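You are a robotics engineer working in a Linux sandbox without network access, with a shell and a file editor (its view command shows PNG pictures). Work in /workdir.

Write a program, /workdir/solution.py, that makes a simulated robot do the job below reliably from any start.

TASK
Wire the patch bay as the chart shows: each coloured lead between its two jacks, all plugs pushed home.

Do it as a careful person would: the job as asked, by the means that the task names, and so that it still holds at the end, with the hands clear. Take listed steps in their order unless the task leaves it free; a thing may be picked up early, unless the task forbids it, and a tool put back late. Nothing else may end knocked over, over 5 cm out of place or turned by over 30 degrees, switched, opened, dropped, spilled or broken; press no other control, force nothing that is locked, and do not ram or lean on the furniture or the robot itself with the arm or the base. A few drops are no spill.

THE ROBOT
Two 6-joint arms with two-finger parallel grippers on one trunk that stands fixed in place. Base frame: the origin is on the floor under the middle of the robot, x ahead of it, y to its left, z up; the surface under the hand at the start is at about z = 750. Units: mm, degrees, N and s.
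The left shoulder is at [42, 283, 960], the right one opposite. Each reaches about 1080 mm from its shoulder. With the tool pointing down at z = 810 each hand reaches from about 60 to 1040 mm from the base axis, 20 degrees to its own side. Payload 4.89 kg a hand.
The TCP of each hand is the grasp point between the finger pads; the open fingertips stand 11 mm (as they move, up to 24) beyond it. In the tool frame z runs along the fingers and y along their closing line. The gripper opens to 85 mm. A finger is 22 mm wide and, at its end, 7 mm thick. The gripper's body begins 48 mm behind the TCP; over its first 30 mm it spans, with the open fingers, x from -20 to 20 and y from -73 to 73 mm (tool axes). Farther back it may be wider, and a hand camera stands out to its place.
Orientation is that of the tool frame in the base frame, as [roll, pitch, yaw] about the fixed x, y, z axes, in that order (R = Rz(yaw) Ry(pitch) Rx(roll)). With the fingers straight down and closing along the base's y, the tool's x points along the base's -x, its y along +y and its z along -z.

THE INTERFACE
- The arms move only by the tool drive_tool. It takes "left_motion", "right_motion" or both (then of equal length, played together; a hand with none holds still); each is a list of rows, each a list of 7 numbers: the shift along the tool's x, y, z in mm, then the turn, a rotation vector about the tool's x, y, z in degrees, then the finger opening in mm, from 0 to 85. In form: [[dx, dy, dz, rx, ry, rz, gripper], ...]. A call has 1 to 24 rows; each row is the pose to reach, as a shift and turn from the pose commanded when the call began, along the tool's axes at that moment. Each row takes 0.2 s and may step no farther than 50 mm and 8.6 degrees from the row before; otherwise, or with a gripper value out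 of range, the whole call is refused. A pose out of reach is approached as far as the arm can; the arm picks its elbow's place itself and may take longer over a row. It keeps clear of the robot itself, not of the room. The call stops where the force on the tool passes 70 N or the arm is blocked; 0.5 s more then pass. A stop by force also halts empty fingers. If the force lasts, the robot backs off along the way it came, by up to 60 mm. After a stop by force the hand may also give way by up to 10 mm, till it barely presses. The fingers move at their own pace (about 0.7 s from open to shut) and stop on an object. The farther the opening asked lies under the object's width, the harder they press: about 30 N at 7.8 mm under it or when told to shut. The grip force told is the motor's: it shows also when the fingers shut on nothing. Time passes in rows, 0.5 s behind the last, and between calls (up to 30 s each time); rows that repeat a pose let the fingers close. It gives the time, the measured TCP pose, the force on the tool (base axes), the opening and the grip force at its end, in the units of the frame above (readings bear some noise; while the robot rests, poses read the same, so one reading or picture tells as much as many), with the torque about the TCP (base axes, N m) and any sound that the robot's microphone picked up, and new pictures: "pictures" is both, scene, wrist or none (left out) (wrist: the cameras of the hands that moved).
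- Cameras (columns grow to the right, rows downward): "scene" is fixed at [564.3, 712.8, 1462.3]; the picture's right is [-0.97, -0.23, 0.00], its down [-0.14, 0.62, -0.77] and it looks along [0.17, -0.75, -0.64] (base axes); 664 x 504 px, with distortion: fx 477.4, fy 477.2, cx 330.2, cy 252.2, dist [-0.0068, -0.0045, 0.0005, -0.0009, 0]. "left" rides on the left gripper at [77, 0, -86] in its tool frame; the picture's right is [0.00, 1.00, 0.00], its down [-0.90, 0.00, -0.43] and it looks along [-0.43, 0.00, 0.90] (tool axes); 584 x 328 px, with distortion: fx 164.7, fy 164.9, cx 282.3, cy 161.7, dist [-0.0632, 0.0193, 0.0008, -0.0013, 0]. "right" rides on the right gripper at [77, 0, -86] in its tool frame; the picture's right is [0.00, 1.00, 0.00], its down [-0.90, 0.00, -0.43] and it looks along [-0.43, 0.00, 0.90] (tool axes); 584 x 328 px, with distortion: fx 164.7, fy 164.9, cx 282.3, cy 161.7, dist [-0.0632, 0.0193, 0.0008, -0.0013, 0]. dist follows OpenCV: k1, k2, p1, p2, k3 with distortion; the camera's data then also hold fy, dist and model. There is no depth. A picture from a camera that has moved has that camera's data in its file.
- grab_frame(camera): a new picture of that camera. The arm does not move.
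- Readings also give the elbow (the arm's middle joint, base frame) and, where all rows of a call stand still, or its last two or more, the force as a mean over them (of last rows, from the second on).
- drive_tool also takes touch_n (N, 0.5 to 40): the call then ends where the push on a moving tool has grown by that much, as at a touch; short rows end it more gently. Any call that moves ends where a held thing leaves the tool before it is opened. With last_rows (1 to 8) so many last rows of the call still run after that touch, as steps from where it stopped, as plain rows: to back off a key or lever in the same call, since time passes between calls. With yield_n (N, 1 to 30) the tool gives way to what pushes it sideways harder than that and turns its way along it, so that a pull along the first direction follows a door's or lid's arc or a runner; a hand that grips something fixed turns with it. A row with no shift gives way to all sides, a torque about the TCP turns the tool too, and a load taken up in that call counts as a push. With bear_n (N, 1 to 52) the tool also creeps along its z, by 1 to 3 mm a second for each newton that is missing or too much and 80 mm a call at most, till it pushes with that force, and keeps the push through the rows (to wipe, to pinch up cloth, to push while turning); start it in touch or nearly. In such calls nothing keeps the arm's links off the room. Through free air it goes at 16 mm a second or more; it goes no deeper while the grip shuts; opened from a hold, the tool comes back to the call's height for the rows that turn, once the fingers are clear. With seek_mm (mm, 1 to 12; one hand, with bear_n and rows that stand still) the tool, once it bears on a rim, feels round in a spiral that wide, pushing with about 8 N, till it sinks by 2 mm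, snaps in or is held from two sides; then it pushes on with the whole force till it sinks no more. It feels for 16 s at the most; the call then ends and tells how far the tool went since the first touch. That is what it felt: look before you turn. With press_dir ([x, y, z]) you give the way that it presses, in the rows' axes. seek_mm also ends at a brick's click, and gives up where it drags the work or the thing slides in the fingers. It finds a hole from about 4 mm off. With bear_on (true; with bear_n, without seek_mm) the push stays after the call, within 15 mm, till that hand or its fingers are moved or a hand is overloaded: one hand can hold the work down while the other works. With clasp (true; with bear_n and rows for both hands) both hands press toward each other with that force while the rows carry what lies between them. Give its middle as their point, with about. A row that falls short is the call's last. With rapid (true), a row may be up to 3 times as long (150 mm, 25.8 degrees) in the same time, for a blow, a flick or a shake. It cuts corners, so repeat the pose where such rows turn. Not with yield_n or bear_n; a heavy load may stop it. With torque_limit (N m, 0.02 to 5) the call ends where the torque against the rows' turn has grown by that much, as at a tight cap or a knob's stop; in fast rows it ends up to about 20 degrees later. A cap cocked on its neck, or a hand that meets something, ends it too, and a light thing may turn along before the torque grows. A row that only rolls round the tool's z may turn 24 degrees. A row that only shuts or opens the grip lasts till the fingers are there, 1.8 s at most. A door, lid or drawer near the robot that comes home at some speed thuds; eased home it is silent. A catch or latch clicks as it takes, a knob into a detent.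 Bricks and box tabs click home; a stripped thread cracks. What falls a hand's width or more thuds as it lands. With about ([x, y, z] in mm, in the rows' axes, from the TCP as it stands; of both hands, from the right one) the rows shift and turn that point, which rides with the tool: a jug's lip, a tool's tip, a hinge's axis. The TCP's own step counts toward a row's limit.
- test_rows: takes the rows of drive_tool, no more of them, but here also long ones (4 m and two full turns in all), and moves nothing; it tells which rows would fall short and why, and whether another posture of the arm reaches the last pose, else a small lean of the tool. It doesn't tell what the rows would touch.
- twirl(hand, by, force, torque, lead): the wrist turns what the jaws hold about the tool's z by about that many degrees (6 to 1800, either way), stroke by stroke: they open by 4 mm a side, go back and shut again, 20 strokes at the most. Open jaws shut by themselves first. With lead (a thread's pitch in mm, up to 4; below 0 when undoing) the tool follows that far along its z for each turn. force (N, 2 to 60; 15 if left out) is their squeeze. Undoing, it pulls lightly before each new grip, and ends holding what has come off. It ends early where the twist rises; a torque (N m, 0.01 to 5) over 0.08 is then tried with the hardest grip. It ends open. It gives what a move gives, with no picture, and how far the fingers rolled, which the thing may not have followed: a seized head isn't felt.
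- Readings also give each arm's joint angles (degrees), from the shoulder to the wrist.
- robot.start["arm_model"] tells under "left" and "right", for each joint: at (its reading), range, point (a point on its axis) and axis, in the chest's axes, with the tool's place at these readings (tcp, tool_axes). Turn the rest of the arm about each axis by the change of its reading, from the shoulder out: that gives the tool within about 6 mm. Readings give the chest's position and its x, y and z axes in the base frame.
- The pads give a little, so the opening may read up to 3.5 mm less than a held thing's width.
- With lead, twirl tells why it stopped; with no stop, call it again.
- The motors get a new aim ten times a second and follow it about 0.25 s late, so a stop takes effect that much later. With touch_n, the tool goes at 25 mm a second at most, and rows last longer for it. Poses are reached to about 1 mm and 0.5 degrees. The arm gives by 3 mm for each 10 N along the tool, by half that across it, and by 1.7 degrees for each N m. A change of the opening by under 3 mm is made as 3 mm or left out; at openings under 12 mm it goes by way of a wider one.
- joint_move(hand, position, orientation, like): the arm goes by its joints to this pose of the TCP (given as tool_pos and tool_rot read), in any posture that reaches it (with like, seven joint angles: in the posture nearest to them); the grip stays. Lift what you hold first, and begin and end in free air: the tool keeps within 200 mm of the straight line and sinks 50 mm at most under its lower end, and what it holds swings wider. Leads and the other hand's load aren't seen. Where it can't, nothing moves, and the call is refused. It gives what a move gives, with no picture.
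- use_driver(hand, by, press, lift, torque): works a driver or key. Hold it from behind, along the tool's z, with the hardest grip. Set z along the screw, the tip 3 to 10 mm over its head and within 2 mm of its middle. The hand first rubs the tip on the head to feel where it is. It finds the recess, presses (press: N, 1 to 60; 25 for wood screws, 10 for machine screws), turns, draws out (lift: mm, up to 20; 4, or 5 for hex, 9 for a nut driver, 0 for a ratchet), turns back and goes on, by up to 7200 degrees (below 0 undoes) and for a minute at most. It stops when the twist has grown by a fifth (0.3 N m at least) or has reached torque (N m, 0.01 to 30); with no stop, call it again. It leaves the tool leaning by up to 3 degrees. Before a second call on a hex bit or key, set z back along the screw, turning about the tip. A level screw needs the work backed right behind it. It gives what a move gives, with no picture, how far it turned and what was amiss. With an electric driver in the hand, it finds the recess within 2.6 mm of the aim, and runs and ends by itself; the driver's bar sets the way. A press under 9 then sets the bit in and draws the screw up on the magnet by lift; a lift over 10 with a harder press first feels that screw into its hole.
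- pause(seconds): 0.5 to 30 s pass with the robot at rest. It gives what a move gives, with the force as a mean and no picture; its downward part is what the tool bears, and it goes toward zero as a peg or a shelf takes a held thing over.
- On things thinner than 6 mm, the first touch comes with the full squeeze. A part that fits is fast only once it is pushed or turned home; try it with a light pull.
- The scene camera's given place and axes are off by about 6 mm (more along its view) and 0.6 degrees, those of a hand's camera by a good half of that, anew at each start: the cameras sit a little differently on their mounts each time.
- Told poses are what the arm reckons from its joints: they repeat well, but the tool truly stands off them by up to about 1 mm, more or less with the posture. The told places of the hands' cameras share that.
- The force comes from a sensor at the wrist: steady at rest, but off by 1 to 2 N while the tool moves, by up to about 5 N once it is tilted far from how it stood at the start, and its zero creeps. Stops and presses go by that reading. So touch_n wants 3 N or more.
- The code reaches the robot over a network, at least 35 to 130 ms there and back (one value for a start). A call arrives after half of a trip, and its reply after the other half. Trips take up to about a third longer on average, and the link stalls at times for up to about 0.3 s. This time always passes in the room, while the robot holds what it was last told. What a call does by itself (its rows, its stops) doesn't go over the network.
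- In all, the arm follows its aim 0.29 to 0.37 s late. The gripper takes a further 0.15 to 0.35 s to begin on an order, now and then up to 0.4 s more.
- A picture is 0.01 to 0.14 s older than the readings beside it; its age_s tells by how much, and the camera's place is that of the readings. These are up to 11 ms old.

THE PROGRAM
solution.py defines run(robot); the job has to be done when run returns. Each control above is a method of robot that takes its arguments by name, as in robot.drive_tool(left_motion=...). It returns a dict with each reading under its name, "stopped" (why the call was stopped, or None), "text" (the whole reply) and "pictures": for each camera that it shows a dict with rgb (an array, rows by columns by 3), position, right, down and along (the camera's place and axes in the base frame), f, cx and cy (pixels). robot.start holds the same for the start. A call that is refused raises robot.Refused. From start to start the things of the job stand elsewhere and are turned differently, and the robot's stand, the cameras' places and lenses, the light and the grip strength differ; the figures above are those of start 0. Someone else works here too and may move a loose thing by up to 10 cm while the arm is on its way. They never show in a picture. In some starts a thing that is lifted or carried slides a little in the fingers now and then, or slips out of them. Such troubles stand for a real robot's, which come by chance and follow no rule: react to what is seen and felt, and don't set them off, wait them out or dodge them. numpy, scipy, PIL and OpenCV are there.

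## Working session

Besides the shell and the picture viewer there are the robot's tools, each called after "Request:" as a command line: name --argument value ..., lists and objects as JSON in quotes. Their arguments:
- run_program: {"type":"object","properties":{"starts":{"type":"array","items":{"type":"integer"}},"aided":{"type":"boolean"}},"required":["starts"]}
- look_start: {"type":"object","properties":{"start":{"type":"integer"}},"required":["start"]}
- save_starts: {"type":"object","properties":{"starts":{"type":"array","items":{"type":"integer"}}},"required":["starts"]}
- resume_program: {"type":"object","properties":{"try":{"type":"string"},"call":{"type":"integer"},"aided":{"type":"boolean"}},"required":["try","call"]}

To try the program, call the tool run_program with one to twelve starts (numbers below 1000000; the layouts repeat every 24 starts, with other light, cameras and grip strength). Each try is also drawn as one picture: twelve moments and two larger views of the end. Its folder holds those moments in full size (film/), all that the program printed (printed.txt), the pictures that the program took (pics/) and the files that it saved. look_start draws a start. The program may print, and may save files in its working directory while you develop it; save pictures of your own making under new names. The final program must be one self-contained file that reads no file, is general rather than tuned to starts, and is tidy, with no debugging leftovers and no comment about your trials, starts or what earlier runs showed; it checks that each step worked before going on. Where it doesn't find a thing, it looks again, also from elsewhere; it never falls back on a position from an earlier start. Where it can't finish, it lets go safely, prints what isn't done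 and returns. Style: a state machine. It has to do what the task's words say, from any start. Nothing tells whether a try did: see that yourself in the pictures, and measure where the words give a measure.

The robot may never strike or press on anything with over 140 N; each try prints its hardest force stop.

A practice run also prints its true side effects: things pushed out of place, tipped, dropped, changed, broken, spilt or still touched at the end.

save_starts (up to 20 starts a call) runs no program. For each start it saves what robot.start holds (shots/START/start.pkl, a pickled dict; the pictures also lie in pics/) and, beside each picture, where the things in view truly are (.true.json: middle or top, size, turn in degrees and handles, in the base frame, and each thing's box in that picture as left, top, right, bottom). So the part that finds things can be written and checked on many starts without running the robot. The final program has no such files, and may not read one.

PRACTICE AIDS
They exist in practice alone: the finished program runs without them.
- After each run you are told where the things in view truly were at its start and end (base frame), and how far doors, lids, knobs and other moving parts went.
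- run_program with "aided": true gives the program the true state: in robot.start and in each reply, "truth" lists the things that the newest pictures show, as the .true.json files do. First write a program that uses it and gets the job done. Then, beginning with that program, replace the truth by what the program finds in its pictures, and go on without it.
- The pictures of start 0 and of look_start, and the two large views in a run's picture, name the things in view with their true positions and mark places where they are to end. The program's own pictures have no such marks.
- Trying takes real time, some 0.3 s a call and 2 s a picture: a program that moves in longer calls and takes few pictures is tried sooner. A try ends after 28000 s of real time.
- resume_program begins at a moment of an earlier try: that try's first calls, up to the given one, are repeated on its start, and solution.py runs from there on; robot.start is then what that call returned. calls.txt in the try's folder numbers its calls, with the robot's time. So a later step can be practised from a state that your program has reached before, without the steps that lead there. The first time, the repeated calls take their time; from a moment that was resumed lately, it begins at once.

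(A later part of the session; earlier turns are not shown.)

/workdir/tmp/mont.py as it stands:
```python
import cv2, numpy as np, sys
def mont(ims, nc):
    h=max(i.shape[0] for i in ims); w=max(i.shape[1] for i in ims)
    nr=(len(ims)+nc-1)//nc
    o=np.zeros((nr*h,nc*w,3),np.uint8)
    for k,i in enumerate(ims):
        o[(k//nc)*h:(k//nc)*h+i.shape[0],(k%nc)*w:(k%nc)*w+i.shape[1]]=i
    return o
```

```bash
cd /workdir; cat parts/k_job.py
```

```text
# -------------------------------------------------------------------- the job

class Job:
    """The state machine. Each state does one step, checks it and returns the next state."""
    SETBACKS_A_ROUND, ROUNDS, MOVES_A_LEAD = 8, 2, 3

    def __init__(self, robot):
        self.work = Work(robot)
        self.space, self.arms = self.work.space, self.work.arms
        self.wiring = {}
        self.colour = self.options = self.jack = self.lean = None
        self.grasp = self.hold = self.carried = None
        self.views, self.fumbles = [], 0
        self.setbacks, self.moves, self.misses = collections.Counter(), collections.Counter(), collections.Counter()
        self.leans, self.standing = collections.defaultdict(list), set()

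    def run(self):
        state = self.survey
        while state is not None:
            note("STATE", getattr(state, "func", state).__name__, self.colour)  #D
            try:
                state = state()
            except Setback as setback:
                note("SETBACK", setback)  #D
                self.setbacks[self.colour] += 1
                state = self.recover if self.setbacks[self.colour] < 2 * self.ROUNDS * self.SETBACKS_A_ROUND else self.finish

    def open_jacks(self, colour):
        return [jack for jack in self.wiring[colour] if jack not in self.space.seated]

    def unstarted(self):
        return [colour for colour in self.wiring if not self.space.jacks_of(colour)]

    # .................................................................. survey

    def survey(self):
        """Finds the bay and the chart, and reads the chart twice alike."""
        readings = []
        for view in self.work.sweep():
            self.work.find_fixtures(view)
            reading = self.space.chart and self.space.chart.read(view)
            if reading and reading in readings and self.space.bay:
                self.wiring = reading
                note(reading)  #D
                return self.calibrate
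            readings.append(reading)
        raise Setback("the bay or the chart could not be made out")

    def calibrate(self):
        failures = []
        for arm in self.arms[::-1]:
            try:
                self.work.calibrate(arm)
            except Setback as setback:
                failures.append(setback)
        if len(failures) == len(self.arms):
            self.wiring = {}
            raise failures[0]
        self.work.align_scene()
        return self.choose_lead

    def choose_lead(self):
        """The back row is filled first, from left to right; then the loose plugs are taken from right to left."""
        space = self.space

        def turn(colour):
            column = min(self.wiring[colour])[1]
            return self.setbacks[colour] // self.SETBACKS_A_ROUND, (1, -column) if colour in self.standing else (0, column)

        waiting = [colour for colour in self.wiring if self.open_jacks(colour) and turn(colour)[0] < self.ROUNDS]
        if not waiting:
            return self.inspect
        self.colour = colour = min(waiting, key=turn)
        view = self.work.overview()
        moved = self.work.find_fixtures(view)
        self.work.sense_leads([view], self.unstarted())
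        if moved:
            self.work.locate_bay()
        self.options = Options(space, colour, min(self.wiring[colour]), self.leans[colour])
        if not space.jacks_of(colour):
            return self.find_lead
        return self.find_second if self.misses[colour] < 3 else self.unplug

    # ..................................................... a lead on the table

    def study(self, colour):
        """Looks at a lead on the table, and at its neighbours, from three sides."""
        self.views = []
        near, low = (170.0, 210.0, 270.0), (42.0, 56.0, 70.0, 84.0)
        for distances, elevations in (((230.0, 280.0, 340.0), (58.0, 70.0, 84.0)), (near, low), (near, low)):
            lead = self.space.lying[colour]
            self.views.append(self.work.look_at(lead.beads[:, :3], distances, elevations, self.views))
            self.work.sense_leads(self.views, self.unstarted(), lead.middle)
            if colour not in self.space.lying:
                raise Setback(f"the {colour} lead is not where it was")

    def find_lead(self):
        if self.colour not in self.space.lying:
            for view in self.work.sweep():
                self.work.sense_leads([view], self.unstarted())
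                if self.colour in self.space.lying:
                    break
            else:
                raise Setback(f"the {self.colour} lead is nowhere to be seen")
        self.study(self.colour)
        return self.plan_lead

    def plan_lead(self):
        """Wires the lead from where it lies, unless it had better be laid elsewhere first."""
        space, colour, options = self.space, self.colour, self.options
        lead, plans = space.lying[colour], [(BLOCKED, None)]
        for arm, plug in itertools.product(self.arms, lead.plugs):
            clutter = space.clutter(colour).plus([beside(lead.beads, plug.centre, plug.axis, TIP, 60.0)])
            plans += [(grasp.cost + options.best(arm, grasp.slant, grasp.side)[0], grasp)
                      for grasp in wiring_grasps(space, arm, plug, lead.rest(plug), clutter)]
        cost, grasp = min(plans, key=lambda plan: plan[0])
        note("  direct", round(cost, 1), "least", round(options.least(), 1), len(lead.plugs), "plugs", grasp and (grasp.arm.name, grasp.slant, round(grasp.cost, 1), round(grasp.side), options.best(grasp.arm, grasp.slant, grasp.side)))  #D
        if grasp is None or cost > options.least() + 5.0 and self.moves[colour] < self.MOVES_A_LEAD:
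            move_cost, *move = plan_move(space, colour, options)
            note("  move", round(move_cost, 1))  #D
            if move_cost < cost + 2.0 and move_cost < BLOCKED and self.moves[colour] < 3 * self.MOVES_A_LEAD:
                return functools.partial(self.move_lead, colour, *move)
        return functools.partial(self.take_first, grasp) if grasp else self.clear_neighbour

    def clear_neighbour(self):
        """Lays the lead that is most in the way somewhere else."""
        tree = cKDTree(self.space.lying[self.colour].beads[:, :3])
        nearness = {colour: np.sum(tree.query(lead.beads[:, :3])[0] < 45.0) for colour, lead in self.space.lying.items()}
        for colour in sorted(nearness, key=nearness.get, reverse=True):
            if colour != self.colour and nearness[colour] and self.moves[colour] < 2 * self.MOVES_A_LEAD:
                self.study(colour)
                cost, *move = plan_move(self.space, colour)
                if cost < BLOCKED:
                    return functools.partial(self.move_lead, colour, *move)
        raise Setback("the lead cannot be taken hold of")

    def pinch(self, grasp, colour):
        """Goes in, with a last look on the way, and shuts the fingers."""
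        arm, (p, R) = grasp.arm, grasp.pose()
        self.work.go(arm, backed_off(p, R), R)
        arm.grip(grasp.opening)
        view = self.work.look(arm)
        if grasp.plug:
            lying = grasp.plug.centre[2] < LYING_Z + 0.1
            plug = refine_plug([view, *self.views], colour, grasp.plug, lying, 2.0) if self.views else grasp.plug
            (fit,), (shown,) = outline_fit(view, colour, plug.centre[None], plug.axis[None], 2.5, lying)
            note("   last look", (plug.centre - grasp.plug.centre).round(1), round(angle_between(plug.axis, grasp.plug.axis), 1), round(fit, 2), round(shown, 2), "|", against(plug, view, colour))  #D
            if shown > 0.5 and fit < 0.2 * shown or np.linalg.norm(plug.centre - grasp.plug.centre) > 7.0:
                raise Setback("the plug is not where it was")
            grasp = grasp.onto(plug)
            p, R = grasp.pose()
        elif view.sample(grasp.centre + 3.0 * sphere(20), view.mask(colour)).max() < 0.5:
            raise Setback("the cord is not where it was")
        self.grasp = grasp
        arm.creep([backed_off(p, R, share) for share in (0.85, 0.65, 0.45, 0.3, 0.15, 0.0)], [R] * 6, 8.0)
        arm.settle(p, R)
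        arm.grip(SHUT)
        note("   width", arm.width, arm.reply[arm.name + "_grasp_force"], (arm.p - p).round(1), arm.force.round(1))  #D
        low, high = (10.0, 16.0) if grasp.plug else (1.2, 7.0)
        if not low < arm.width < high:
            raise Setback(f"the fingers stopped at {arm.width:.0f} mm")
        self.hold = Hold(grasp.slant, grasp.depth)

    def pick_up(self, grasp, colour):
        self.pinch(grasp, colour)
        self.carried = colour
        del self.space.lying[colour]
        grasp.arm.line(grasp.arm.p + 30.0 * UP, step=8.0)

    def lay_down(self, bend, way):
        grasp, arm = self.grasp, self.grasp.arm
        places, axes = grasp.laying(bend, way, 20)
        self.work.go(arm, places[0], axes[0], grasp.load)
        self.work.look(arm)  #D
        arm.move(places[1:-1], axes[1:-1])
        arm.follow(*straight(arm.p, arm.R, places[-1], axes[-1], 4.0), touch_n=6.0)
        self.space.lying[self.carried] = Lead(beads(laid_out(bend, way), CORD_R))
        self.let_go(OPEN)

    def let_go(self, opening):
        arm = self.grasp.arm
        self.grasp = self.hold = self.carried = None
        self.fumbles = 0
        arm.grip(opening)
        arm.line(backed_off(arm.p, arm.R), step=12.0)

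    def move_lead(self, colour, grasp, bend, way):
        note("  grasp", colour, grasp.arm.name, "plug" if grasp.plug else f"cord {grasp.length:.0f}", grasp.slant, grasp.mirrored, round(grasp.cost, 1), grasp.centre.round(), "to", bend.round(), round(bearing(way)))  #D
        self.moves[colour] += 1
        self.pick_up(grasp, colour)
        self.lay_down(bend, way)
        return self.find_lead

    def take_first(self, grasp):
        self.pick_up(grasp, self.colour)
        return self.bring_first

    def bring_first(self):
        """Turns the held plug upright in front of the bay, sees how the lead hangs, and takes it over its jack."""
        grasp, arm, bay = self.grasp, self.grasp.arm, self.space.bay
        self.jack, lean = min(self.wiring[self.colour]), self.options.best(arm, grasp.slant, grasp.side)[1]
        shifts = np.array(list(itertools.product((-70.0, 0.0, 70.0, 140.0), (-90.0, -130.0, -180.0, -240.0), (180.0, 210.0, 240.0))))
        p, R = self.hold.upright(bay.jack(self.jack) + shifts @ bay.axes.T, lean)
        cost = self.space.cost(arm, p, R, arm.span, self.space.clutter(strict=True), 16.0, grasp.load)
        self.work.go(arm, p[np.argmin(cost + np.linalg.norm(shifts, axis=1) / 300)], R, grasp.load)
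        arm.wait(1.0)
        held = self.hold.plug(arm)
        view = self.work.look(arm)
        note("   in hand", against(held, view, self.colour))  #D
        loose = hanging_plug(view, self.colour, held)
        if loose is None:
            raise Setback("the lead does not hang freely")
        self.grasp = grasp = dataclasses.replace(grasp, rest=grasp.pose()[1] @ arm.R.T @ flat(loose.centre - held.centre))
        cost, self.lean = self.options.best(arm, grasp.slant, grasp.side)
        note("   side", round(grasp.side), round(cost, 1), self.jack, wrap(self.lean - bay.yaw).round())  #D
        if cost > self.options.least() + 20.0:
            raise Setback("the lead hangs the wrong way round")
        self.work.go(arm, *self.hold.upright(bay.jack(self.jack) + HOVER * UP, self.lean), grasp.load)
        arm.wait(1.0)
        return self.seat_plug

    # ........................................................ plugs on the bay

    def seat_plug(self):
        arm, space = self.grasp.arm, self.space
        self.work.track_bay([self.work.look(arm)])
        p, R = self.hold.upright(space.bay.jack(self.jack) + SKIM * UP, self.lean)
        arm.creep(*straight(arm.p, arm.R, p, R, 5.0), 9.0)
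        view = self.work.look(arm)
        note("   in hand", against(self.hold.plug(arm), view, self.colour))  #D
        self.work.track_bay([view])
        Seating(arm, self.hold, space.bay.jack(self.jack), self.lean).run()
        space.seated[self.jack] = self.colour
        space.loose.pop(self.colour, None)
        if self.open_jacks(self.colour):
            space.loose[self.colour] = Plug(space.bay.jack(self.jack) + HANG_GAP * heading(self.lean + self.grasp.side) + TIP * UP, -UP, 0.0)
            self.leans[self.colour].append(self.lean)
            self.misses[self.colour] = 0
        self.let_go(NARROW)
        self.work.look(arm)  #D
        return self.find_second if self.open_jacks(self.colour) else self.choose_lead

    def find_second(self):
        """Finds the loose plug of a lead whose other plug is home. Until its turn comes, it has to stand on the panel."""
        space, colour = self.space, self.colour
        self.misses[colour] += 1
        self.views = []
        for count in range(1, 6):
            anchor, plug = seated_plug(space.bay, space.jacks_of(colour)[0]), space.loose[colour]
            points = np.concatenate([plug.at(np.array([-30.0, 0.0, 30.0])), anchor.centre[None]])
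            self.views.append(self.work.look_at(points, (170.0, 200.0, 240.0, 290.0), (16.0, 28.0, 40.0, 52.0), self.views))
            self.work.track_bay(self.views)
            found = loose_plugs(self.views, colour, space.bay, anchor) if count > 1 else []
            if found:
                note("     ", against(found[0], self.views[-1], colour))  #D
                steady = np.linalg.norm(found[0].centre - plug.centre) < 4.0 and angle_between(found[0].axis, plug.axis) < 10.0
                space.loose[colour] = found[0]
                show(self.views, space)  #D
                if steady and count > 2 and found[0].score > 0.45:
                    break
        else:
            self.misses[colour] += 1
            raise Setback("the loose plug was not found")
        if colour in self.standing:
            return self.take_second
        if not stands(space.loose[colour], space.bay) and len(self.leans[colour]) < 3:
            return self.unplug
        self.standing.add(colour)
        self.misses[colour] = 0
        return self.choose_lead

    def take_second(self):
        """Takes the loose plug and skims it to its jack."""
        space, colour = self.space, self.colour
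        plug, anchor, self.jack = space.loose[colour], space.jacks_of(colour)[0], self.open_jacks(colour)[0]
        first, others = seated_plug(space.bay, anchor), space.clutter(colour)
        clutter = others.plus([first.beads()[:6]], [beside(arch(first, plug), plug.centre, plug.axis, TIP, 50.0)])
        lifted = plug.centre + lift_for(plug)
        transfers = functools.lru_cache(maxsize=None)(lambda arm, slant: Transfer(space, arm, Hold(slant, 9.0), anchor, self.jack, others))
        plans = [(60.0, None, None, None)]
        for arm in self.arms:
            for grasp in wiring_grasps(space, arm, plug, first.centre - plug.centre, clutter):
                transfer = transfers(arm, grasp.slant)
                state = transfer.cell(lifted), nearest_lean(lean_of(grasp.pose()[1], plug.axis))
                plans.append((grasp.cost + transfer.to_go[state] + 2.0 * arm.parked, grasp, transfer, state))
        cost, grasp, transfer, state = min(plans, key=lambda plan: plan[0])
        if grasp is None:
            note("  second plans", sorted(round(p[0], 1) for p in plans)[:3])  #D
            raise Setback("the loose plug cannot be brought to its jack")
        tips, leans = transfer.path(*state)
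        note("  second plan", round(cost, 1), grasp.arm.name, grasp.slant, round(grasp.cost, 1), grasp.opening, "leans", wrap(leans - space.bay.yaw).round().astype(int).tolist(), ((tips - space.bay.jack(anchor)) @ space.bay.axes)[:, :2].round().astype(int).tolist())  #D
        self.pinch(grasp, colour)
        arm, self.lean = grasp.arm, leans[-1]
        arm.line(arm.p + lift_for(plug), step=5.0)
        places, axes = self.hold.upright(tips, leans)
        poses = [straight(*a, *b, 8.0, 5.0) for a, b in itertools.pairwise([(arm.p, arm.R), *zip(places, axes)])]
        arm.creep(*map(np.concatenate, zip(*poses)), 10.0)
        return self.seat_plug

    def unplug(self):
        """Draws the seated plug out again, so that the loose one hangs free and can be set down afresh."""
        space, colour = self.space, self.colour
        jack, lean = space.jacks_of(colour)[0], self.leans[colour][-1]
        plug, clutter = seated_plug(space.bay, jack), space.clutter(colour)
        rest = flat(space.loose[colour].centre - plug.centre)
        grasps = [grasp for arm in self.arms for grasp in wiring_grasps(space, arm, plug, rest, clutter)]
        if not grasps:
            raise Setback("the seated plug cannot be taken hold of")
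        grasp = min(grasps, key=lambda g: g.cost + angle_between(-g.inward, heading(lean)) / 10 + self.options.best(g.arm, g.slant, g.side)[0])
        self.views = []
        self.pinch(grasp, colour)
        arm = grasp.arm
        arm.line(arm.p + (SHAFT + SKIM) * UP, step=3.0)
        note("   pulled", arm.force.round(1), arm.width)  #D
        if arm.width < 10.0:
            raise Setback("the plug did not come out")
        del space.seated[jack], space.loose[colour]
        self.standing.discard(colour)
        self.carried = colour
        arm.line(arm.p + HOVER * UP)
        return self.bring_first

    # ................................................................ the end

    def put_back(self):
        """Lays the carried lead in the clear; if that fails again and again, it is lowered where it is."""
        arm = self.grasp.arm
        self.fumbles += 1
        if self.fumbles > 3:
            self.carried = None
            arm.follow(*straight(arm.p, arm.R, arm.p - (arm.p[2] - TABLE_Z - 30.0) * UP, arm.R, 5.0), touch_n=5.0)
            return
        tip = self.hold.plug(arm).at(TIP)
        if self.space.bay.box().distance(tip) < HOVER - 10.0 and tip[2] > PANEL_Z - SHAFT:
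            arm.line(arm.p + (PANEL_Z + HOVER - tip[2]) * UP, step=8.0)
        options = self.options if self.carried == self.colour and self.fumbles == 1 else None
        cost, bend, way = Places(self.space, self.carried, options).choose(self.grasp)
        if cost >= BLOCKED:
            raise Setback("there is no place to lay the lead")
        self.lay_down(bend, way)

    def recover(self):
        """Puts down what the hand holds and draws back, so that the lead can be looked at afresh."""
        if self.carried and self.grasp.arm.width > 1.2:
            self.put_back()
        if self.grasp is not None:
            self.let_go(OPEN)
        if self.wiring:
            return self.choose_lead
        return self.survey if self.setbacks[None] < 3 else self.finish

    def inspect(self):
        return self.finish

    def finish(self):
        for arm in self.arms:
            try:
                self.work.park(arm)
            except Setback as setback:
                print(f"The {arm.name} arm is not drawn back: {setback}")
        if not self.wiring:
            print("Not done: the bay or the chart could not be made out, so no lead is wired.")
        for colour in self.wiring:
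            for row, column in self.open_jacks(colour):
                print(f"Not done: the {colour} plug in {('OUT', 'IN')[row]} jack {column + 1}.")
        return None


def run(robot):
    watch(robot)  #D
    Job(robot).run()
```

```bash
cd /workdir; cat runs/014_start5/log.txt | cut -c1-300; ls runs/014_start5
```

```text
[   0.0 c0 p0] ['stopped', 'text', 'time_s', 'left_tool_pos', 'left_tool_rot', 'left_ft_force', 'left_ft_torque', 'left_gripper_width', 'left_grasp_force', 'left_joint angles', 'left_elbow', 'right_tool_pos', 'right_tool_rot', 'right_ft_force', 'right_ft_torque', 'right_gripper_width', 'right_grasp_
[ 425.6 c5 p0] HANG start [(-35.0, -51.0, -130.0), (0.0, -1.0, -10.0)] [[[-76.0, -46.0, 11.0], [-72.0, -53.0, -11.0], [-0.0, -0.0, 25.0], [-0.0, -0.0, 25.0]]]
[ 430.3 c9 p0] HANG side [(-24.0, -71.0, -164.0), (1.0, 6.0, -8.0)] [[[-58.0, -89.0, -28.0], [-57.0, -91.0, -39.0], [0.0, -18.0, 18.0], [0.0, -18.0, 18.0]]]
[ 435.1 c13 p0] HANG side_back [(-37.0, -52.0, -131.0), (1.0, -0.0, -10.0)] [[[-75.0, -46.0, 11.0], [-72.0, -53.0, -12.0], [-1.0, 0.0, 25.0], [-1.0, 0.0, 25.0]]]
[ 438.9 c17 p0] HANG hand [(-3.0, -0.0, -10.0), (-1.0, -58.0, -122.0), (0.0, -56.0, -122.0)] [[[-28.0, -76.0, 16.0], [-26.0, -78.0, 4.0], [18.0, -1.0, 44.0], [10.0, 0.0, 23.0]]]
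[ 442.7 c21 p0] HANG hand_back [(-35.0, -51.0, -136.0), (-35.0, -50.0, -136.0), (0.0, -0.0, -10.0)] [[[-73.0, -48.0, 6.0], [-70.0, -54.0, -16.0], [-1.0, 1.0, 25.0], [-1.0, 1.0, 25.0]]]
[ 447.4 c25 p0] HANG anti [(-70.0, -5.0, -161.0), (0.0, -7.0, -7.0)] [[[-67.0, 5.0, -127.0], [-1.0, 17.0, 18.0], [-4.0, 33.0, 33.0], [-85.0, 41.0, -33.0]]]
[ 452.2 c29 p0] HANG anti_back [(-38.0, -45.0, -144.0), (1.0, -1.0, -10.0)] [[[-77.0, -35.0, -3.0], [-76.0, -41.0, -19.0], [-1.0, -0.0, 25.0], [-1.0, -0.0, 25.0]]]
[ 456.6 c33 p0] HANG hand2 [(-6.0, -0.0, -8.0), (4.0, -52.0, -128.0)] [[[-19.0, -74.0, 11.0], [-18.0, -76.0, -1.0], [27.0, -1.0, 40.0], [15.0, 0.0, 20.0]]]
[ 461.2 c37 p0] HANG hand2_back [(-37.0, -45.0, -145.0), (1.0, -0.0, -10.0)] [[[-76.0, -35.0, -4.0], [-75.0, -41.0, -20.0], [-1.0, 0.0, 25.0], [-1.0, 0.0, 25.0]]]
[ 467.2 c41 p0] HANG side2 [(-25.0, -57.0, -197.0), (1.0, 9.0, -3.0)] [[[-61.0, -77.0, -61.0], [-60.0, -77.0, -67.0], [-2.0, -34.0, 13.0], [-1.0, -23.0, 10.0]]]
[ 473.1 c45 p0] HANG side2_back [(-37.0, -46.0, -145.0), (1.0, -0.0, -10.0)] [[[-77.0, -36.0, -3.0], [-76.0, -42.0, -20.0], [-1.0, 0.0, 25.0], [-1.0, 0.0, 25.0]]]
[ 505.4 c49 p0] HANG later [(-37.0, -46.0, -145.0), (1.0, -0.0, -10.0)] [[[-77.0, -36.0, -3.0], [-76.0, -42.0, -20.0], [-1.0, 0.0, 25.0], [-1.0, 0.0, 25.0]]]
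calls.txt
film
film.png
h_anti.png
h_anti_back.png
h_hand.png
h_hand2.png
h_hand2_back.png
h_hand_back.png
h_later.png
h_side.png
h_side2.png
h_side2_back.png
h_side_back.png
h_start.png
log.txt
pics
printed.txt
s_anti.png
s_anti_back.png
s_hand.png
s_hand2.png
s_hand2_back.png
s_hand_back.png
s_later.png
s_side.png
s_side2.png
s_side2_back.png
s_side_back.png
s_start.png
solution.py
```

```bash
cd /workdir; python3 - <<'E'
import cv2,numpy as np
r='runs/014_start5/'
ims=[cv2.imread(r+f'h_{t}.png') for t in ('start','side','anti','later')]
ss=[cv2.imread(r+f's_{t}.png') for t in ('start','side','anti','later')]
a=np.vstack([np.hstack(ims[:2]),np.hstack(ims[2:])])
b=np.hstack([cv2.resize(s[100:400,150:442],(292,300)) for s in ss])
cv2.imwrite('tmp/v.png',np.vstack([a,b]))
E
```

```text
(no output)
```

View /workdir/tmp/v.png

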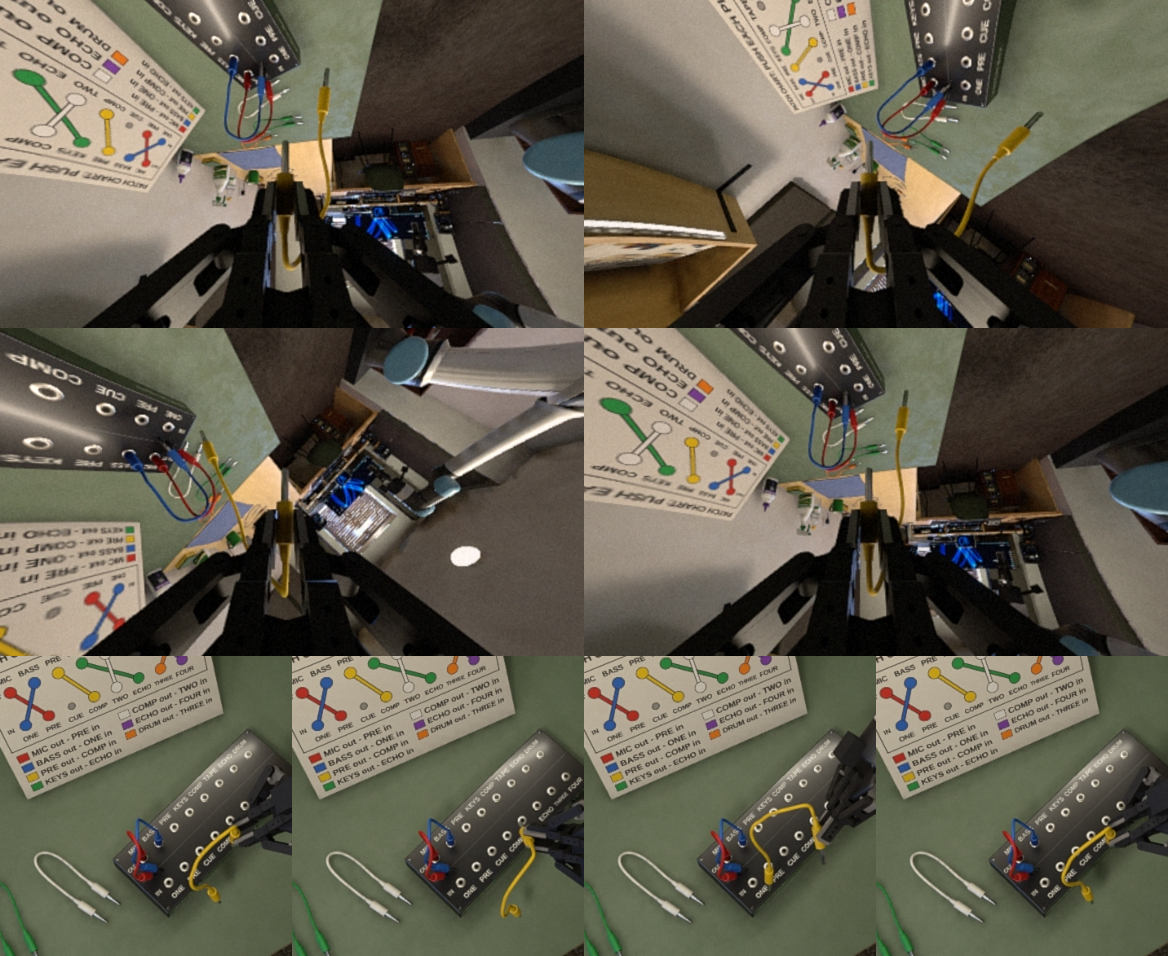

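```bash
cd /workdir; for s in 0 14 5 9; do echo == $s; grep -E "grasp |hanging|direct|SETBACK|second \[" runs/013_start$s/log.txt | cut -c1-190 | awk '/second/{c++; if(c%2) next} {print}' | head -44; done
```

```text
== 0
[  92.7 c40 p17]   direct 2.6 least 2.1 2 plugs ('right', 35.0, 0.5, -90, (2.082107570344454, 240.0))
[ 128.6 c53 p19]    hanging [-39.  14. -56.] [0.2] 1.0 TRUE along 6.1 off [ 1.2  8.4 -0.8] ang 3.1
[ 176.0 c85 p25]    second [[-20.0, -36.0, 26.0, 0.92, [0.42, 0.02]]]
[ 192.8 c93 p29]   direct 1000.0 least 2.1 2 plugs None
[ 192.8 c93 p29]   grasp blue right cord 298 42 False 10.5 [ 883. -531.  757.] to [712.  68. 757.] -105
[ 240.1 c114 p34]   direct 2.9 least 2.1 2 plugs ('right', 35.0, 0.8, -90, (2.101565193476155, 240.0))
[ 273.4 c127 p36]    hanging [-35.  41. -68.] [0.2] 0.94 TRUE along 2.3 off [ 1.3  4.8 -0.5] ang 1.4
[ 325.9 c161 p42]    second [[-13.0, -49.0, 28.0, 0.91, [-0.02, 0.16]]]
[ 347.5 c170 p46]   direct 1000.0 least 2.1 2 plugs None
[ 347.5 c170 p46]   grasp yellow right cord 234 58 True 4.1 [ 883. -501.  756.] to [ 663. -321.  757.] 90
[ 384.6 c188 p51]   direct 3.1 least 2.1 2 plugs ('right', 35.0, 1.0, -90, (2.0686952884249497, 240.0))
[ 409.2 c199 p53]    hanging [-41.  11. -56.] [0.2] 0.98 TRUE along 1.9 off [1.8 1.1 0.1] ang 5.1
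[ 459.1 c232 p59]    second [[-24.0, -33.0, 24.0, 0.8, [0.4, 0.01]]]
[ 483.8 c243 p64]   direct 1000.0 least 0.8 2 plugs None
[ 483.8 c243 p64]   grasp green left plug 70 False 0.1 [799. 234. 757.] to [712. -77. 757.] 105
[ 525.8 c263 p69]   direct 1.3 least 0.8 2 plugs ('right', 35.0, 0.5, -90, (0.8153952410596861, 225.0))
[ 557.9 c276 p71]    hanging [-36.  36. -62.] [0.] 0.95 TRUE along 2.0 off [ 1.8  5.4 -0.7] ang 10.0
[ 603.4 c307 p76]    second [[-33.0, -33.0, 27.0, 0.71, [0.39, -0.08]], [-81.0, -19.0, 11.0, 0.63, [0.29, -0.16]]]
[ 630.2 c319 p81]   direct 1000.0 least 0.6 2 plugs None
[ 630.2 c319 p81]   grasp white left plug 70 False 0.1 [779. 182. 757.] to [710. 163. 757.] 105
[ 674.6 c339 p86]   direct 1.1 least 0.6 2 plugs ('right', 35.0, 0.5, -90, (0.6073794364590391, 225.0))
[ 707.7 c352 p88]    hanging [-21. -36. -50.] [0.2] 0.13 TRUE along 50.6 off [-21.  -35.1   0.3] ang 11.8
[ 707.7 c352 p88] SETBACK the lead does not hang freely
[ 754.0 c369 p93]   direct 1.1 least 0.6 2 plugs ('right', 35.0, 0.5, -90, (0.6073794364590391, 225.0))
[ 787.6 c382 p95]    hanging [ 34.  24. -50.] [-0.2] 0.13 TRUE along 51.3 off [33.9 24.3  0. ] ang 11.3
[ 787.6 c382 p95] SETBACK the lead does not hang freely
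[ 829.0 c398 p100]   direct 1.1 least 0.6 2 plugs ('right', 35.0, 0.5, -86, (0.6073794364590391, 225.0))
[ 862.6 c411 p102]    hanging [ 34.  24. -56.] [-0.2] 0.17 TRUE along -0.1 off [ 65.6 -15.3   4.5] ang 18.1
[ 862.6 c411 p102] SETBACK the lead does not hang freely
[ 903.1 c426 p107]   direct 1.1 least 0.6 2 plugs ('right', 35.0, 0.5, -85, (0.6073794364590391, 225.0))
[ 936.5 c439 p109]    hanging [-41. -11. -50.] [0.2] 0.18 TRUE along 0.1 off [-14.  -52.3   9.8] ang 16.8
[ 936.5 c439 p109] SETBACK the lead does not hang freely
[ 980.6 c455 p114]   direct 1.1 least 0.6 2 plugs ('right', 35.0, 0.5, -85, (0.6073794364590391, 225.0))
[1012.1 c466 p116]    hanging [-41. -11. -50.] [0.2] 0.13 TRUE along -1.3 off [ -7.8 -48.5   8.1] ang 15.6
[1012.1 c466 p116] SETBACK the lead does not hang freely
== 14
[  97.0 c43 p19]   direct 2.1 least 1.6 2 plugs ('right', 35.0, 0.5, -90, (1.6340196790444035, 255.0))
[ 127.6 c55 p21]    hanging [-45.   4. -56.] [0.2] 0.95 TRUE along 3.9 off [-0.4  6.6 -0.5] ang 3.7
[ 175.2 c88 p27]    second [[-24.0, -34.0, 25.0, 0.89, [0.4, -0.09]]]
[ 194.8 c97 p31]   direct 1000.0 least 1.1 2 plugs None
[ 194.8 c97 p31]   grasp blue right cord 229 55 False 3.5 [ 831. -556.  775.] to [666. -84. 757.] 90
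[ 237.0 c117 p36]   direct 10.1 least 1.1 2 plugs ('right', 45.0, 9.0, -90, (1.0717696584649505, 240.0))
[ 237.0 c117 p36]   grasp blue left cord 218 70 False 2.4 [657. -81. 774.] to [666. -84. 757.] 90
[ 283.2 c136 p41]   direct 6.6 least 1.1 2 plugs ('right', 35.0, 5.5, -90, (1.098738979663201, 240.0))
[ 283.2 c136 p41]   grasp blue left cord 228 70 False 3.2 [672. -81. 775.] to [666. -84. 757.] 90
[ 325.1 c155 p46]   direct 1000.0 least 1.1 2 plugs None
[ 325.1 c155 p46]   grasp blue left cord 233 70 False 3.5 [675. -82. 776.] to [666. -84. 757.] 90
[ 363.7 c174 p51]   direct 2.6 least 1.1 1 plugs ('right', 45.0, 1.5, -83, (1.0717696584649505, 240.0))
[ 399.9 c186 p53]    hanging [-19.  41. -56.] [0.] 0.84 TRUE along 0.9 off [ 0.3 -2.   0.5] ang 13.0
[ 452.5 c221 p59]    second [[-40.0, -29.0, 24.0, 0.76, [0.43, -0.18]]]
[ 475.0 c231 p63]   direct 1000.0 least 0.6 2 plugs None
[ 475.0 c231 p63]   grasp yellow right cord 222 58 True 3.3 [ 658. -492.  758.] to [ 666. -244.  757.] 90
[ 518.2 c250 p68]   direct 38.6 least 0.6 1 plugs ('right', 45.0, 1.5, 69, (37.07540654381921, 165.0))
[ 518.2 c250 p68]   grasp yellow left plug 70 False 0.1 [ 727. -115.  757.] to [ 691. -124.  757.] 90
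[ 568.2 c270 p73]   direct 1.1 least 0.6 2 plugs ('right', 35.0, 0.5, -90, (0.5582150881956652, 240.0))
[ 603.1 c283 p75]    hanging [-34.  12. -68.] [-0.2] 0.79 TRUE along -37.6 off [-19.6 -56.4  12.9] ang 13.0
[ 652.0 c318 p81]    second [[-60.0, -40.0, 14.0, 0.73, [0.47, -0.52]]]
[ 679.9 c329 p86]   direct 1000.0 least 0.6 2 plugs None
[ 679.9 c329 p86]   grasp green left plug 70 False 0.1 [800. 235. 757.] to [666. 156. 757.] 90
[ 722.1 c347 p91]   direct 1.1 least 0.6 2 plugs ('right', 35.0, 0.5, -90, (0.5583271439889949, 240.0))
[ 757.8 c359 p93]    hanging [-48.  17. -56.] [0.] 0.88 TRUE along -2.1 off [-1.6 -4.5  0.4] ang 10.0
[ 803.0 c393 p98]    second [[-76.0, 2.0, 14.0, 0.64, [-0.46, 0.23]]]
[ 811.7 c397 p100]    second [[-41.0, -22.0, 27.0, 0.68, [0.24, -0.26]]]
[ 833.8 c406 p104]   direct 1000.0 least 0.6 2 plugs None
[ 833.8 c406 p104]   grasp white left plug 70 False 0.1 [792. 171. 757.] to [691. 116. 757.] 90
[ 875.2 c426 p109]   direct 1.1 least 0.6 2 plugs ('right', 35.0, 0.5, -90, (0.5595504803657462, 240.0))
[ 910.3 c439 p111]    hanging [-39. -14. -56.] [0.2] 0.16 TRUE along 5.5 off [  4.  -29.3   4.7] ang 12.4
[ 910.3 c439 p111] SETBACK the lead does not hang freely
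[ 955.8 c456 p116]   direct 1.1 least 0.6 2 plugs ('right', 35.0, 0.5, -90, (0.5595504803657462, 240.0))
[ 989.3 c467 p118]    hanging [-34. -29. -56.] [0.] 0.15 TRUE along 8.3 off [  8.2 -46.9   8.3] ang 11.0
[ 989.3 c467 p118] SETBACK the lead does not hang freely
[1034.2 c484 p123]   direct 1.1 least 0.6 2 plugs ('right', 35.0, 0.5, -90, (0.5595504803657462, 240.0))
[1069.3 c496 p125]    hanging [-34. -29. -56.] [0.] 0.08 TRUE along 9.2 off [  5.5 -50.8   8.9] ang 11.0
[1069.3 c496 p125] SETBACK the lead does not hang freely
[1110.4 c512 p130]   direct 1.1 least 0.6 2 plugs ('right', 35.0, 0.5, -90, (0.5595504803657462, 240.0))
[1143.7 c524 p132]    hanging [-34. -29. -56.] [0.] 0.09 TRUE along 8.8 off [  7.2 -47.8   8.4] ang 11.0
[1143.7 c524 p132] SETBACK the lead does not hang freely
[1184.4 c540 p137]   direct 1.1 least 0.6 2 plugs ('right', 35.0, 0.5, -90, (0.5595504803657462, 240.0))
[1217.2 c552 p139]    hanging [-36. -36. -50.] [0.] 0.13 TRUE along 5.2 off [  5.4 -61.3  10. ] ang 10.0
[1217.2 c552 p139] SETBACK the lead does not hang freely
== 5
[  95.2 c41 p17]   direct 3.6 least 2.2 2 plugs ('right', 45.0, 1.5, -90, (2.1267835157551653, 270.0))
[ 134.6 c55 p19]    hanging [-41. -11. -50.] [0.2] 1.03 TRUE along 1.1 off [1.  0.7 0.2] ang 4.9
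[ 182.7 c90 p25]    second [[-23.0, -36.0, 26.0, 0.8, [0.38, -0.05]]]
[ 206.0 c100 p29]   direct 1000.0 least 0.6 2 plugs None
[ 206.0 c100 p29]   grasp blue right cord 210 32 False 6.2 [ 801. -578.  768.] to [716.  99. 757.] 75
[ 249.7 c119 p34]   direct 2.1 least 0.6 2 plugs ('right', 45.0, 1.5, -90, (0.5946358004198465, 255.0))
[ 285.8 c132 p36]    hanging [-47.   8. -68.] [0.] 0.96 TRUE along -8.3 off [  5.9 -20.7   4.5] ang 12.0
[ 330.9 c166 p42]    second [[-50.0, -27.0, 23.0, 0.94, [0.45, -0.35]]]
[ 350.9 c175 p46]   direct 1000.0 least 0.6 2 plugs None
[ 350.9 c175 p46]   grasp yellow right cord 208 58 True 4.8 [ 653. -405.  764.] to [ 713. -264.  757.] 90
[ 393.6 c196 p51]   direct 3.1 least 0.6 2 plugs ('right', 45.0, 2.5, -89, (0.5966777350532019, 255.0))
[ 421.4 c208 p53]    hanging [-36.   3. -74.] [-0.2] 0.72 TRUE along -29.6 off [  1.4 -56.9  13.4] ang 14.9
[ 469.2 c241 p59]    second [[-32.0, -93.0, -2.0, 0.79, [0.49, -0.69]]]
[ 493.2 c253 p61]    hanging [-31.  18. -74.] [-0.2] 0.79 TRUE along -36.1 off [-27.8 -48.6  13.5] ang 14.2
[ 546.5 c290 p67]    second [[-24.0, -75.0, 4.0, 0.71, [0.73, -0.56]]]
[ 570.3 c301 p69]    hanging [-34.  12. -68.] [-0.2] 0.68 TRUE along -41.8 off [-29.2 -53.3  14.5] ang 12.3
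[ 621.6 c334 p75]    second [[-20.0, -66.0, 6.0, 0.72, [0.74, -0.56]]]
[ 641.8 c342 p79]   direct 1000.0 least 0.6 2 plugs None
[ 641.8 c342 p79]   grasp green left plug 72 True 0.2 [848. 284. 757.] to [716.  96. 757.] 90
[ 685.5 c362 p84]   direct 1.1 least 0.6 2 plugs ('right', 35.0, 0.5, -90, (0.6242388236621258, 255.0))
[ 721.8 c374 p86]    hanging [-47.   8. -62.] [0.] 0.92 TRUE along 4.8 off [-0.3  5.2 -0.5] ang 10.0
[ 771.6 c407 p92]    second [[-30.0, -34.0, 26.0, 0.84, [0.39, -0.17]]]
[ 799.3 c418 p97]   direct 1000.0 least 0.6 2 plugs None
[ 799.3 c418 p97]   grasp white left plug 58 True 0.2 [853. 170. 757.] to [716.  96. 757.] 90
[ 844.5 c438 p102]   direct 1.1 least 0.6 2 plugs ('right', 35.0, 0.5, -90, (0.6236034354253177, 255.0))
[ 877.5 c449 p104]    hanging [-11. -41. -62.] [0.2] 0.21 TRUE along 18.8 off [ 30.4 -50.6  12.9] ang 20.5
[ 877.5 c449 p104] SETBACK the lead does not hang freely
[ 922.2 c465 p109]   direct 1.1 least 0.6 2 plugs ('right', 35.0, 0.5, -90, (0.6236034354253177, 255.0))
[ 958.0 c476 p111]    hanging [-32. -22. -62.] [0.2] 0.16 TRUE along 10.3 off [ 12.9 -34.6   6.6] ang 14.6
[ 958.0 c476 p111] SETBACK the lead does not hang freely
[1012.4 c494 p116]   direct 1.1 least 0.6 2 plugs ('right', 35.0, 0.5, -90, (0.6236034354253177, 255.0))
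[1049.2 c507 p118]    hanging [-11. -41. -62.] [0.2] 0.21 TRUE along 15.6 off [ 32.8 -52.9  11.9] ang 19.5
[1049.2 c507 p118] SETBACK the lead does not hang freely
[1092.2 c523 p123]   direct 1.1 least 0.6 2 plugs ('right', 35.0, 0.5, -86, (0.6236034354253177, 255.0))
[1128.6 c536 p125]    hanging [ -3. -30. -62.] [0.2] 0.27 TRUE along 16.2 off [ 44.1 -41.2  11.7] ang 20.3
[1128.6 c536 p125] SETBACK the lead does not hang freely
[1171.3 c552 p130]   direct 1.1 least 0.6 2 plugs ('right', 35.0, 0.5, -85, (0.6236034354253177, 255.0))
[1207.3 c564 p132]    hanging [-32. -27. -62.] [0.2] 0.16 TRUE along 9.8 off [ 12.8 -40.    7.5] ang 15.6
[1207.3 c564 p132] SETBACK the lead does not hang freely
== 9
[  83.3 c39 p17]   direct 2.1 least 1.6 2 plugs ('right', 35.0, 0.5, -90, (1.5806190468172845, 255.0))
[ 116.2 c51 p19]    hanging [-43.  12. -62.] [0.2] 1.02 TRUE along 8.9 off [-0.5 15.  -1.2] ang 1.4
[ 170.0 c89 p25]    second [[-15.0, -39.0, 24.0, 0.84, [0.43, 0.03]]]
[ 191.2 c99 p29]   direct 1000.0 least 1.9 2 plugs None
[ 191.2 c99 p29]   grasp blue right cord 209 58 True 2.9 [ 694. -475.  770.] to [ 717. -280.  757.] 90
[ 232.2 c118 p34]   direct 4.6 least 1.9 2 plugs ('right', 45.0, 2.7, -90, (1.8585604599059626, 255.0))
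[ 266.8 c131 p36]    hanging [-46.  12. -62.] [0.2] 0.98 TRUE along 1.5 off [1.9 0.9 0.2] ang 4.7
[ 319.2 c164 p42]    second [[-31.0, -42.0, 26.0, 0.89, [0.35, -0.04]]]
[ 339.3 c173 p46]   direct 1000.0 least 0.6 2 plugs None
[ 339.3 c173 p46]   grasp yellow right cord 208 58 True 2.2 [ 779. -468.  770.] to [ 717. -280.  757.] 90
[ 380.6 c194 p51]   direct 2.5 least 0.6 2 plugs ('right', 45.0, 1.9, -90, (0.530191917261398, 240.0))
[ 414.1 c207 p53]    hanging [-42.  24. -62.] [0.] 0.91 TRUE along -0.7 off [ 2.  -0.3  0.3] ang 12.0
[ 467.5 c242 p59]    second [[-40.0, -32.0, 24.0, 0.86, [0.46, -0.16]]]
[ 489.2 c250 p63]   direct 1000.0 least 0.6 2 plugs None
[ 489.2 c250 p63]   grasp green left plug 72 True 0.2 [849. 284. 757.] to [713. 160. 757.] 90
[ 530.4 c268 p68]   direct 1.1 least 0.6 2 plugs ('right', 35.0, 0.5, -90, (0.5568833982434619, 240.0))
[ 564.8 c280 p70]    hanging [-39.  28. -68.] [0.2] 1.0 TRUE along 9.1 off [ 2.6 14.7 -1.7] ang 2.0
[ 617.9 c317 p76]    second [[-30.0, -31.0, 26.0, 0.74, [0.33, -0.1]], [-19.0, -34.0, 25.0, 0.51, [-0.66, 0.13]]]
[ 636.3 c325 p80]   direct 1000.0 least 0.6 2 plugs None
[ 636.3 c325 p80]   grasp white left plug 90 False 0.6 [896. 158. 757.] to [714. 120. 757.] 90
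[ 679.0 c345 p85]   direct 1.1 least 0.6 2 plugs ('right', 35.0, 0.5, -90, (0.5568487741232587, 240.0))
[ 715.9 c358 p87]    hanging [-41. -19. -50.] [0.2] 0.4 TRUE along -2.3 off [  3.4 -33.6   5.2] ang 13.1
[ 715.9 c358 p87] SETBACK the lead does not hang freely
[ 758.0 c374 p92]   direct 1.1 least 0.6 2 plugs ('right', 35.0, 0.5, -90, (0.5568487741232587, 240.0))
[ 792.5 c387 p94]    hanging [-12. -43. -68.] [0.2] 0.42 TRUE along 23.5 off [ 27.2 -65.5  13.6] ang 20.4
[ 792.5 c387 p94] SETBACK the lead does not hang freely
[ 836.8 c403 p99]   direct 1.1 least 0.6 2 plugs ('right', 35.0, 0.5, -90, (0.5568487741232587, 240.0))
[ 869.5 c414 p101]    hanging [-12. -43. -68.] [0.2] 0.43 TRUE along 23.7 off [ 26.7 -70.8  13.3] ang 19.9
[ 869.5 c414 p101] SETBACK the lead does not hang freely
[ 916.6 c430 p106]   direct 1.1 least 0.6 2 plugs ('right', 35.0, 0.5, -90, (0.5568487741232587, 240.0))
[ 951.2 c443 p108]    hanging [-12. -43. -62.] [0.2] 0.38 TRUE along 63.9 off [-12.1 -40.1   1.4] ang 13.5
[ 951.2 c443 p108] SETBACK the lead does not hang freely
[ 997.6 c460 p113]   direct 1.1 least 0.6 2 plugs ('right', 35.0, 0.5, -90, (0.5568487741232587, 240.0))
[1031.3 c473 p115]    hanging [-41. -19. -50.] [0.2] 0.38 TRUE along -3.3 off [  2.7 -41.3   6.4] ang 14.1
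[1031.3 c473 p115] SETBACK the lead does not hang freely
```

```bash
cd /workdir; cat tmp/pm.py | head -30; python3 tmp/pm.py 3 0.7 013s5/44 013s5/47 013s5/48 013s5/49 013s5/50 013s5/51 013s14/64 013s14/65 013s14/66 013s0/47 013s0/48 013s0/49
```

```text
import sys; sys.path.insert(0,'/workdir/tmp')
from mont import *
import glob,os
# pm.py ncol scale RUN/N[:crop] ...
nc=int(sys.argv[1]); sc=float(sys.argv[2]); ims=[]
for a in sys.argv[3:]:
    if '/' in a: r,n=a.split('/')
    else: n=a
    run=glob.glob('/workdir/runs/'+r.replace('s','_start'))[0]
    crop=None
    if ':' in n: n,c=n.split(':'); crop=list(map(int,c.split(',')))
    f=f'{run}/d/o{int(n[1:]):03d}.jpg' if n[0]=='o' else f'{run}/d/{int(n):03d}.png'
    if not os.path.exists(f): f=f'{run}/d/{int(n.lstrip("o")):03d}.png'
    i=cv2.imread(f); s=sc
    if crop: i=i[crop[1]:crop[3],crop[0]:crop[2]]; s=sc*min(584/i.shape[1],328/i.shape[0])
    elif i.shape[0]>400: s=sc*.8
    i=cv2.resize(i,None,fx=s,fy=s,interpolation=cv2.INTER_CUBIC if s>1 else cv2.INTER_AREA); cv2.putText(i,r+'/'+n,(5,18),0,0.6,(0,255,255),2); ims.append(i)
cv2.imwrite('/workdir/tmp/v.png',mont(ims,nc))
```

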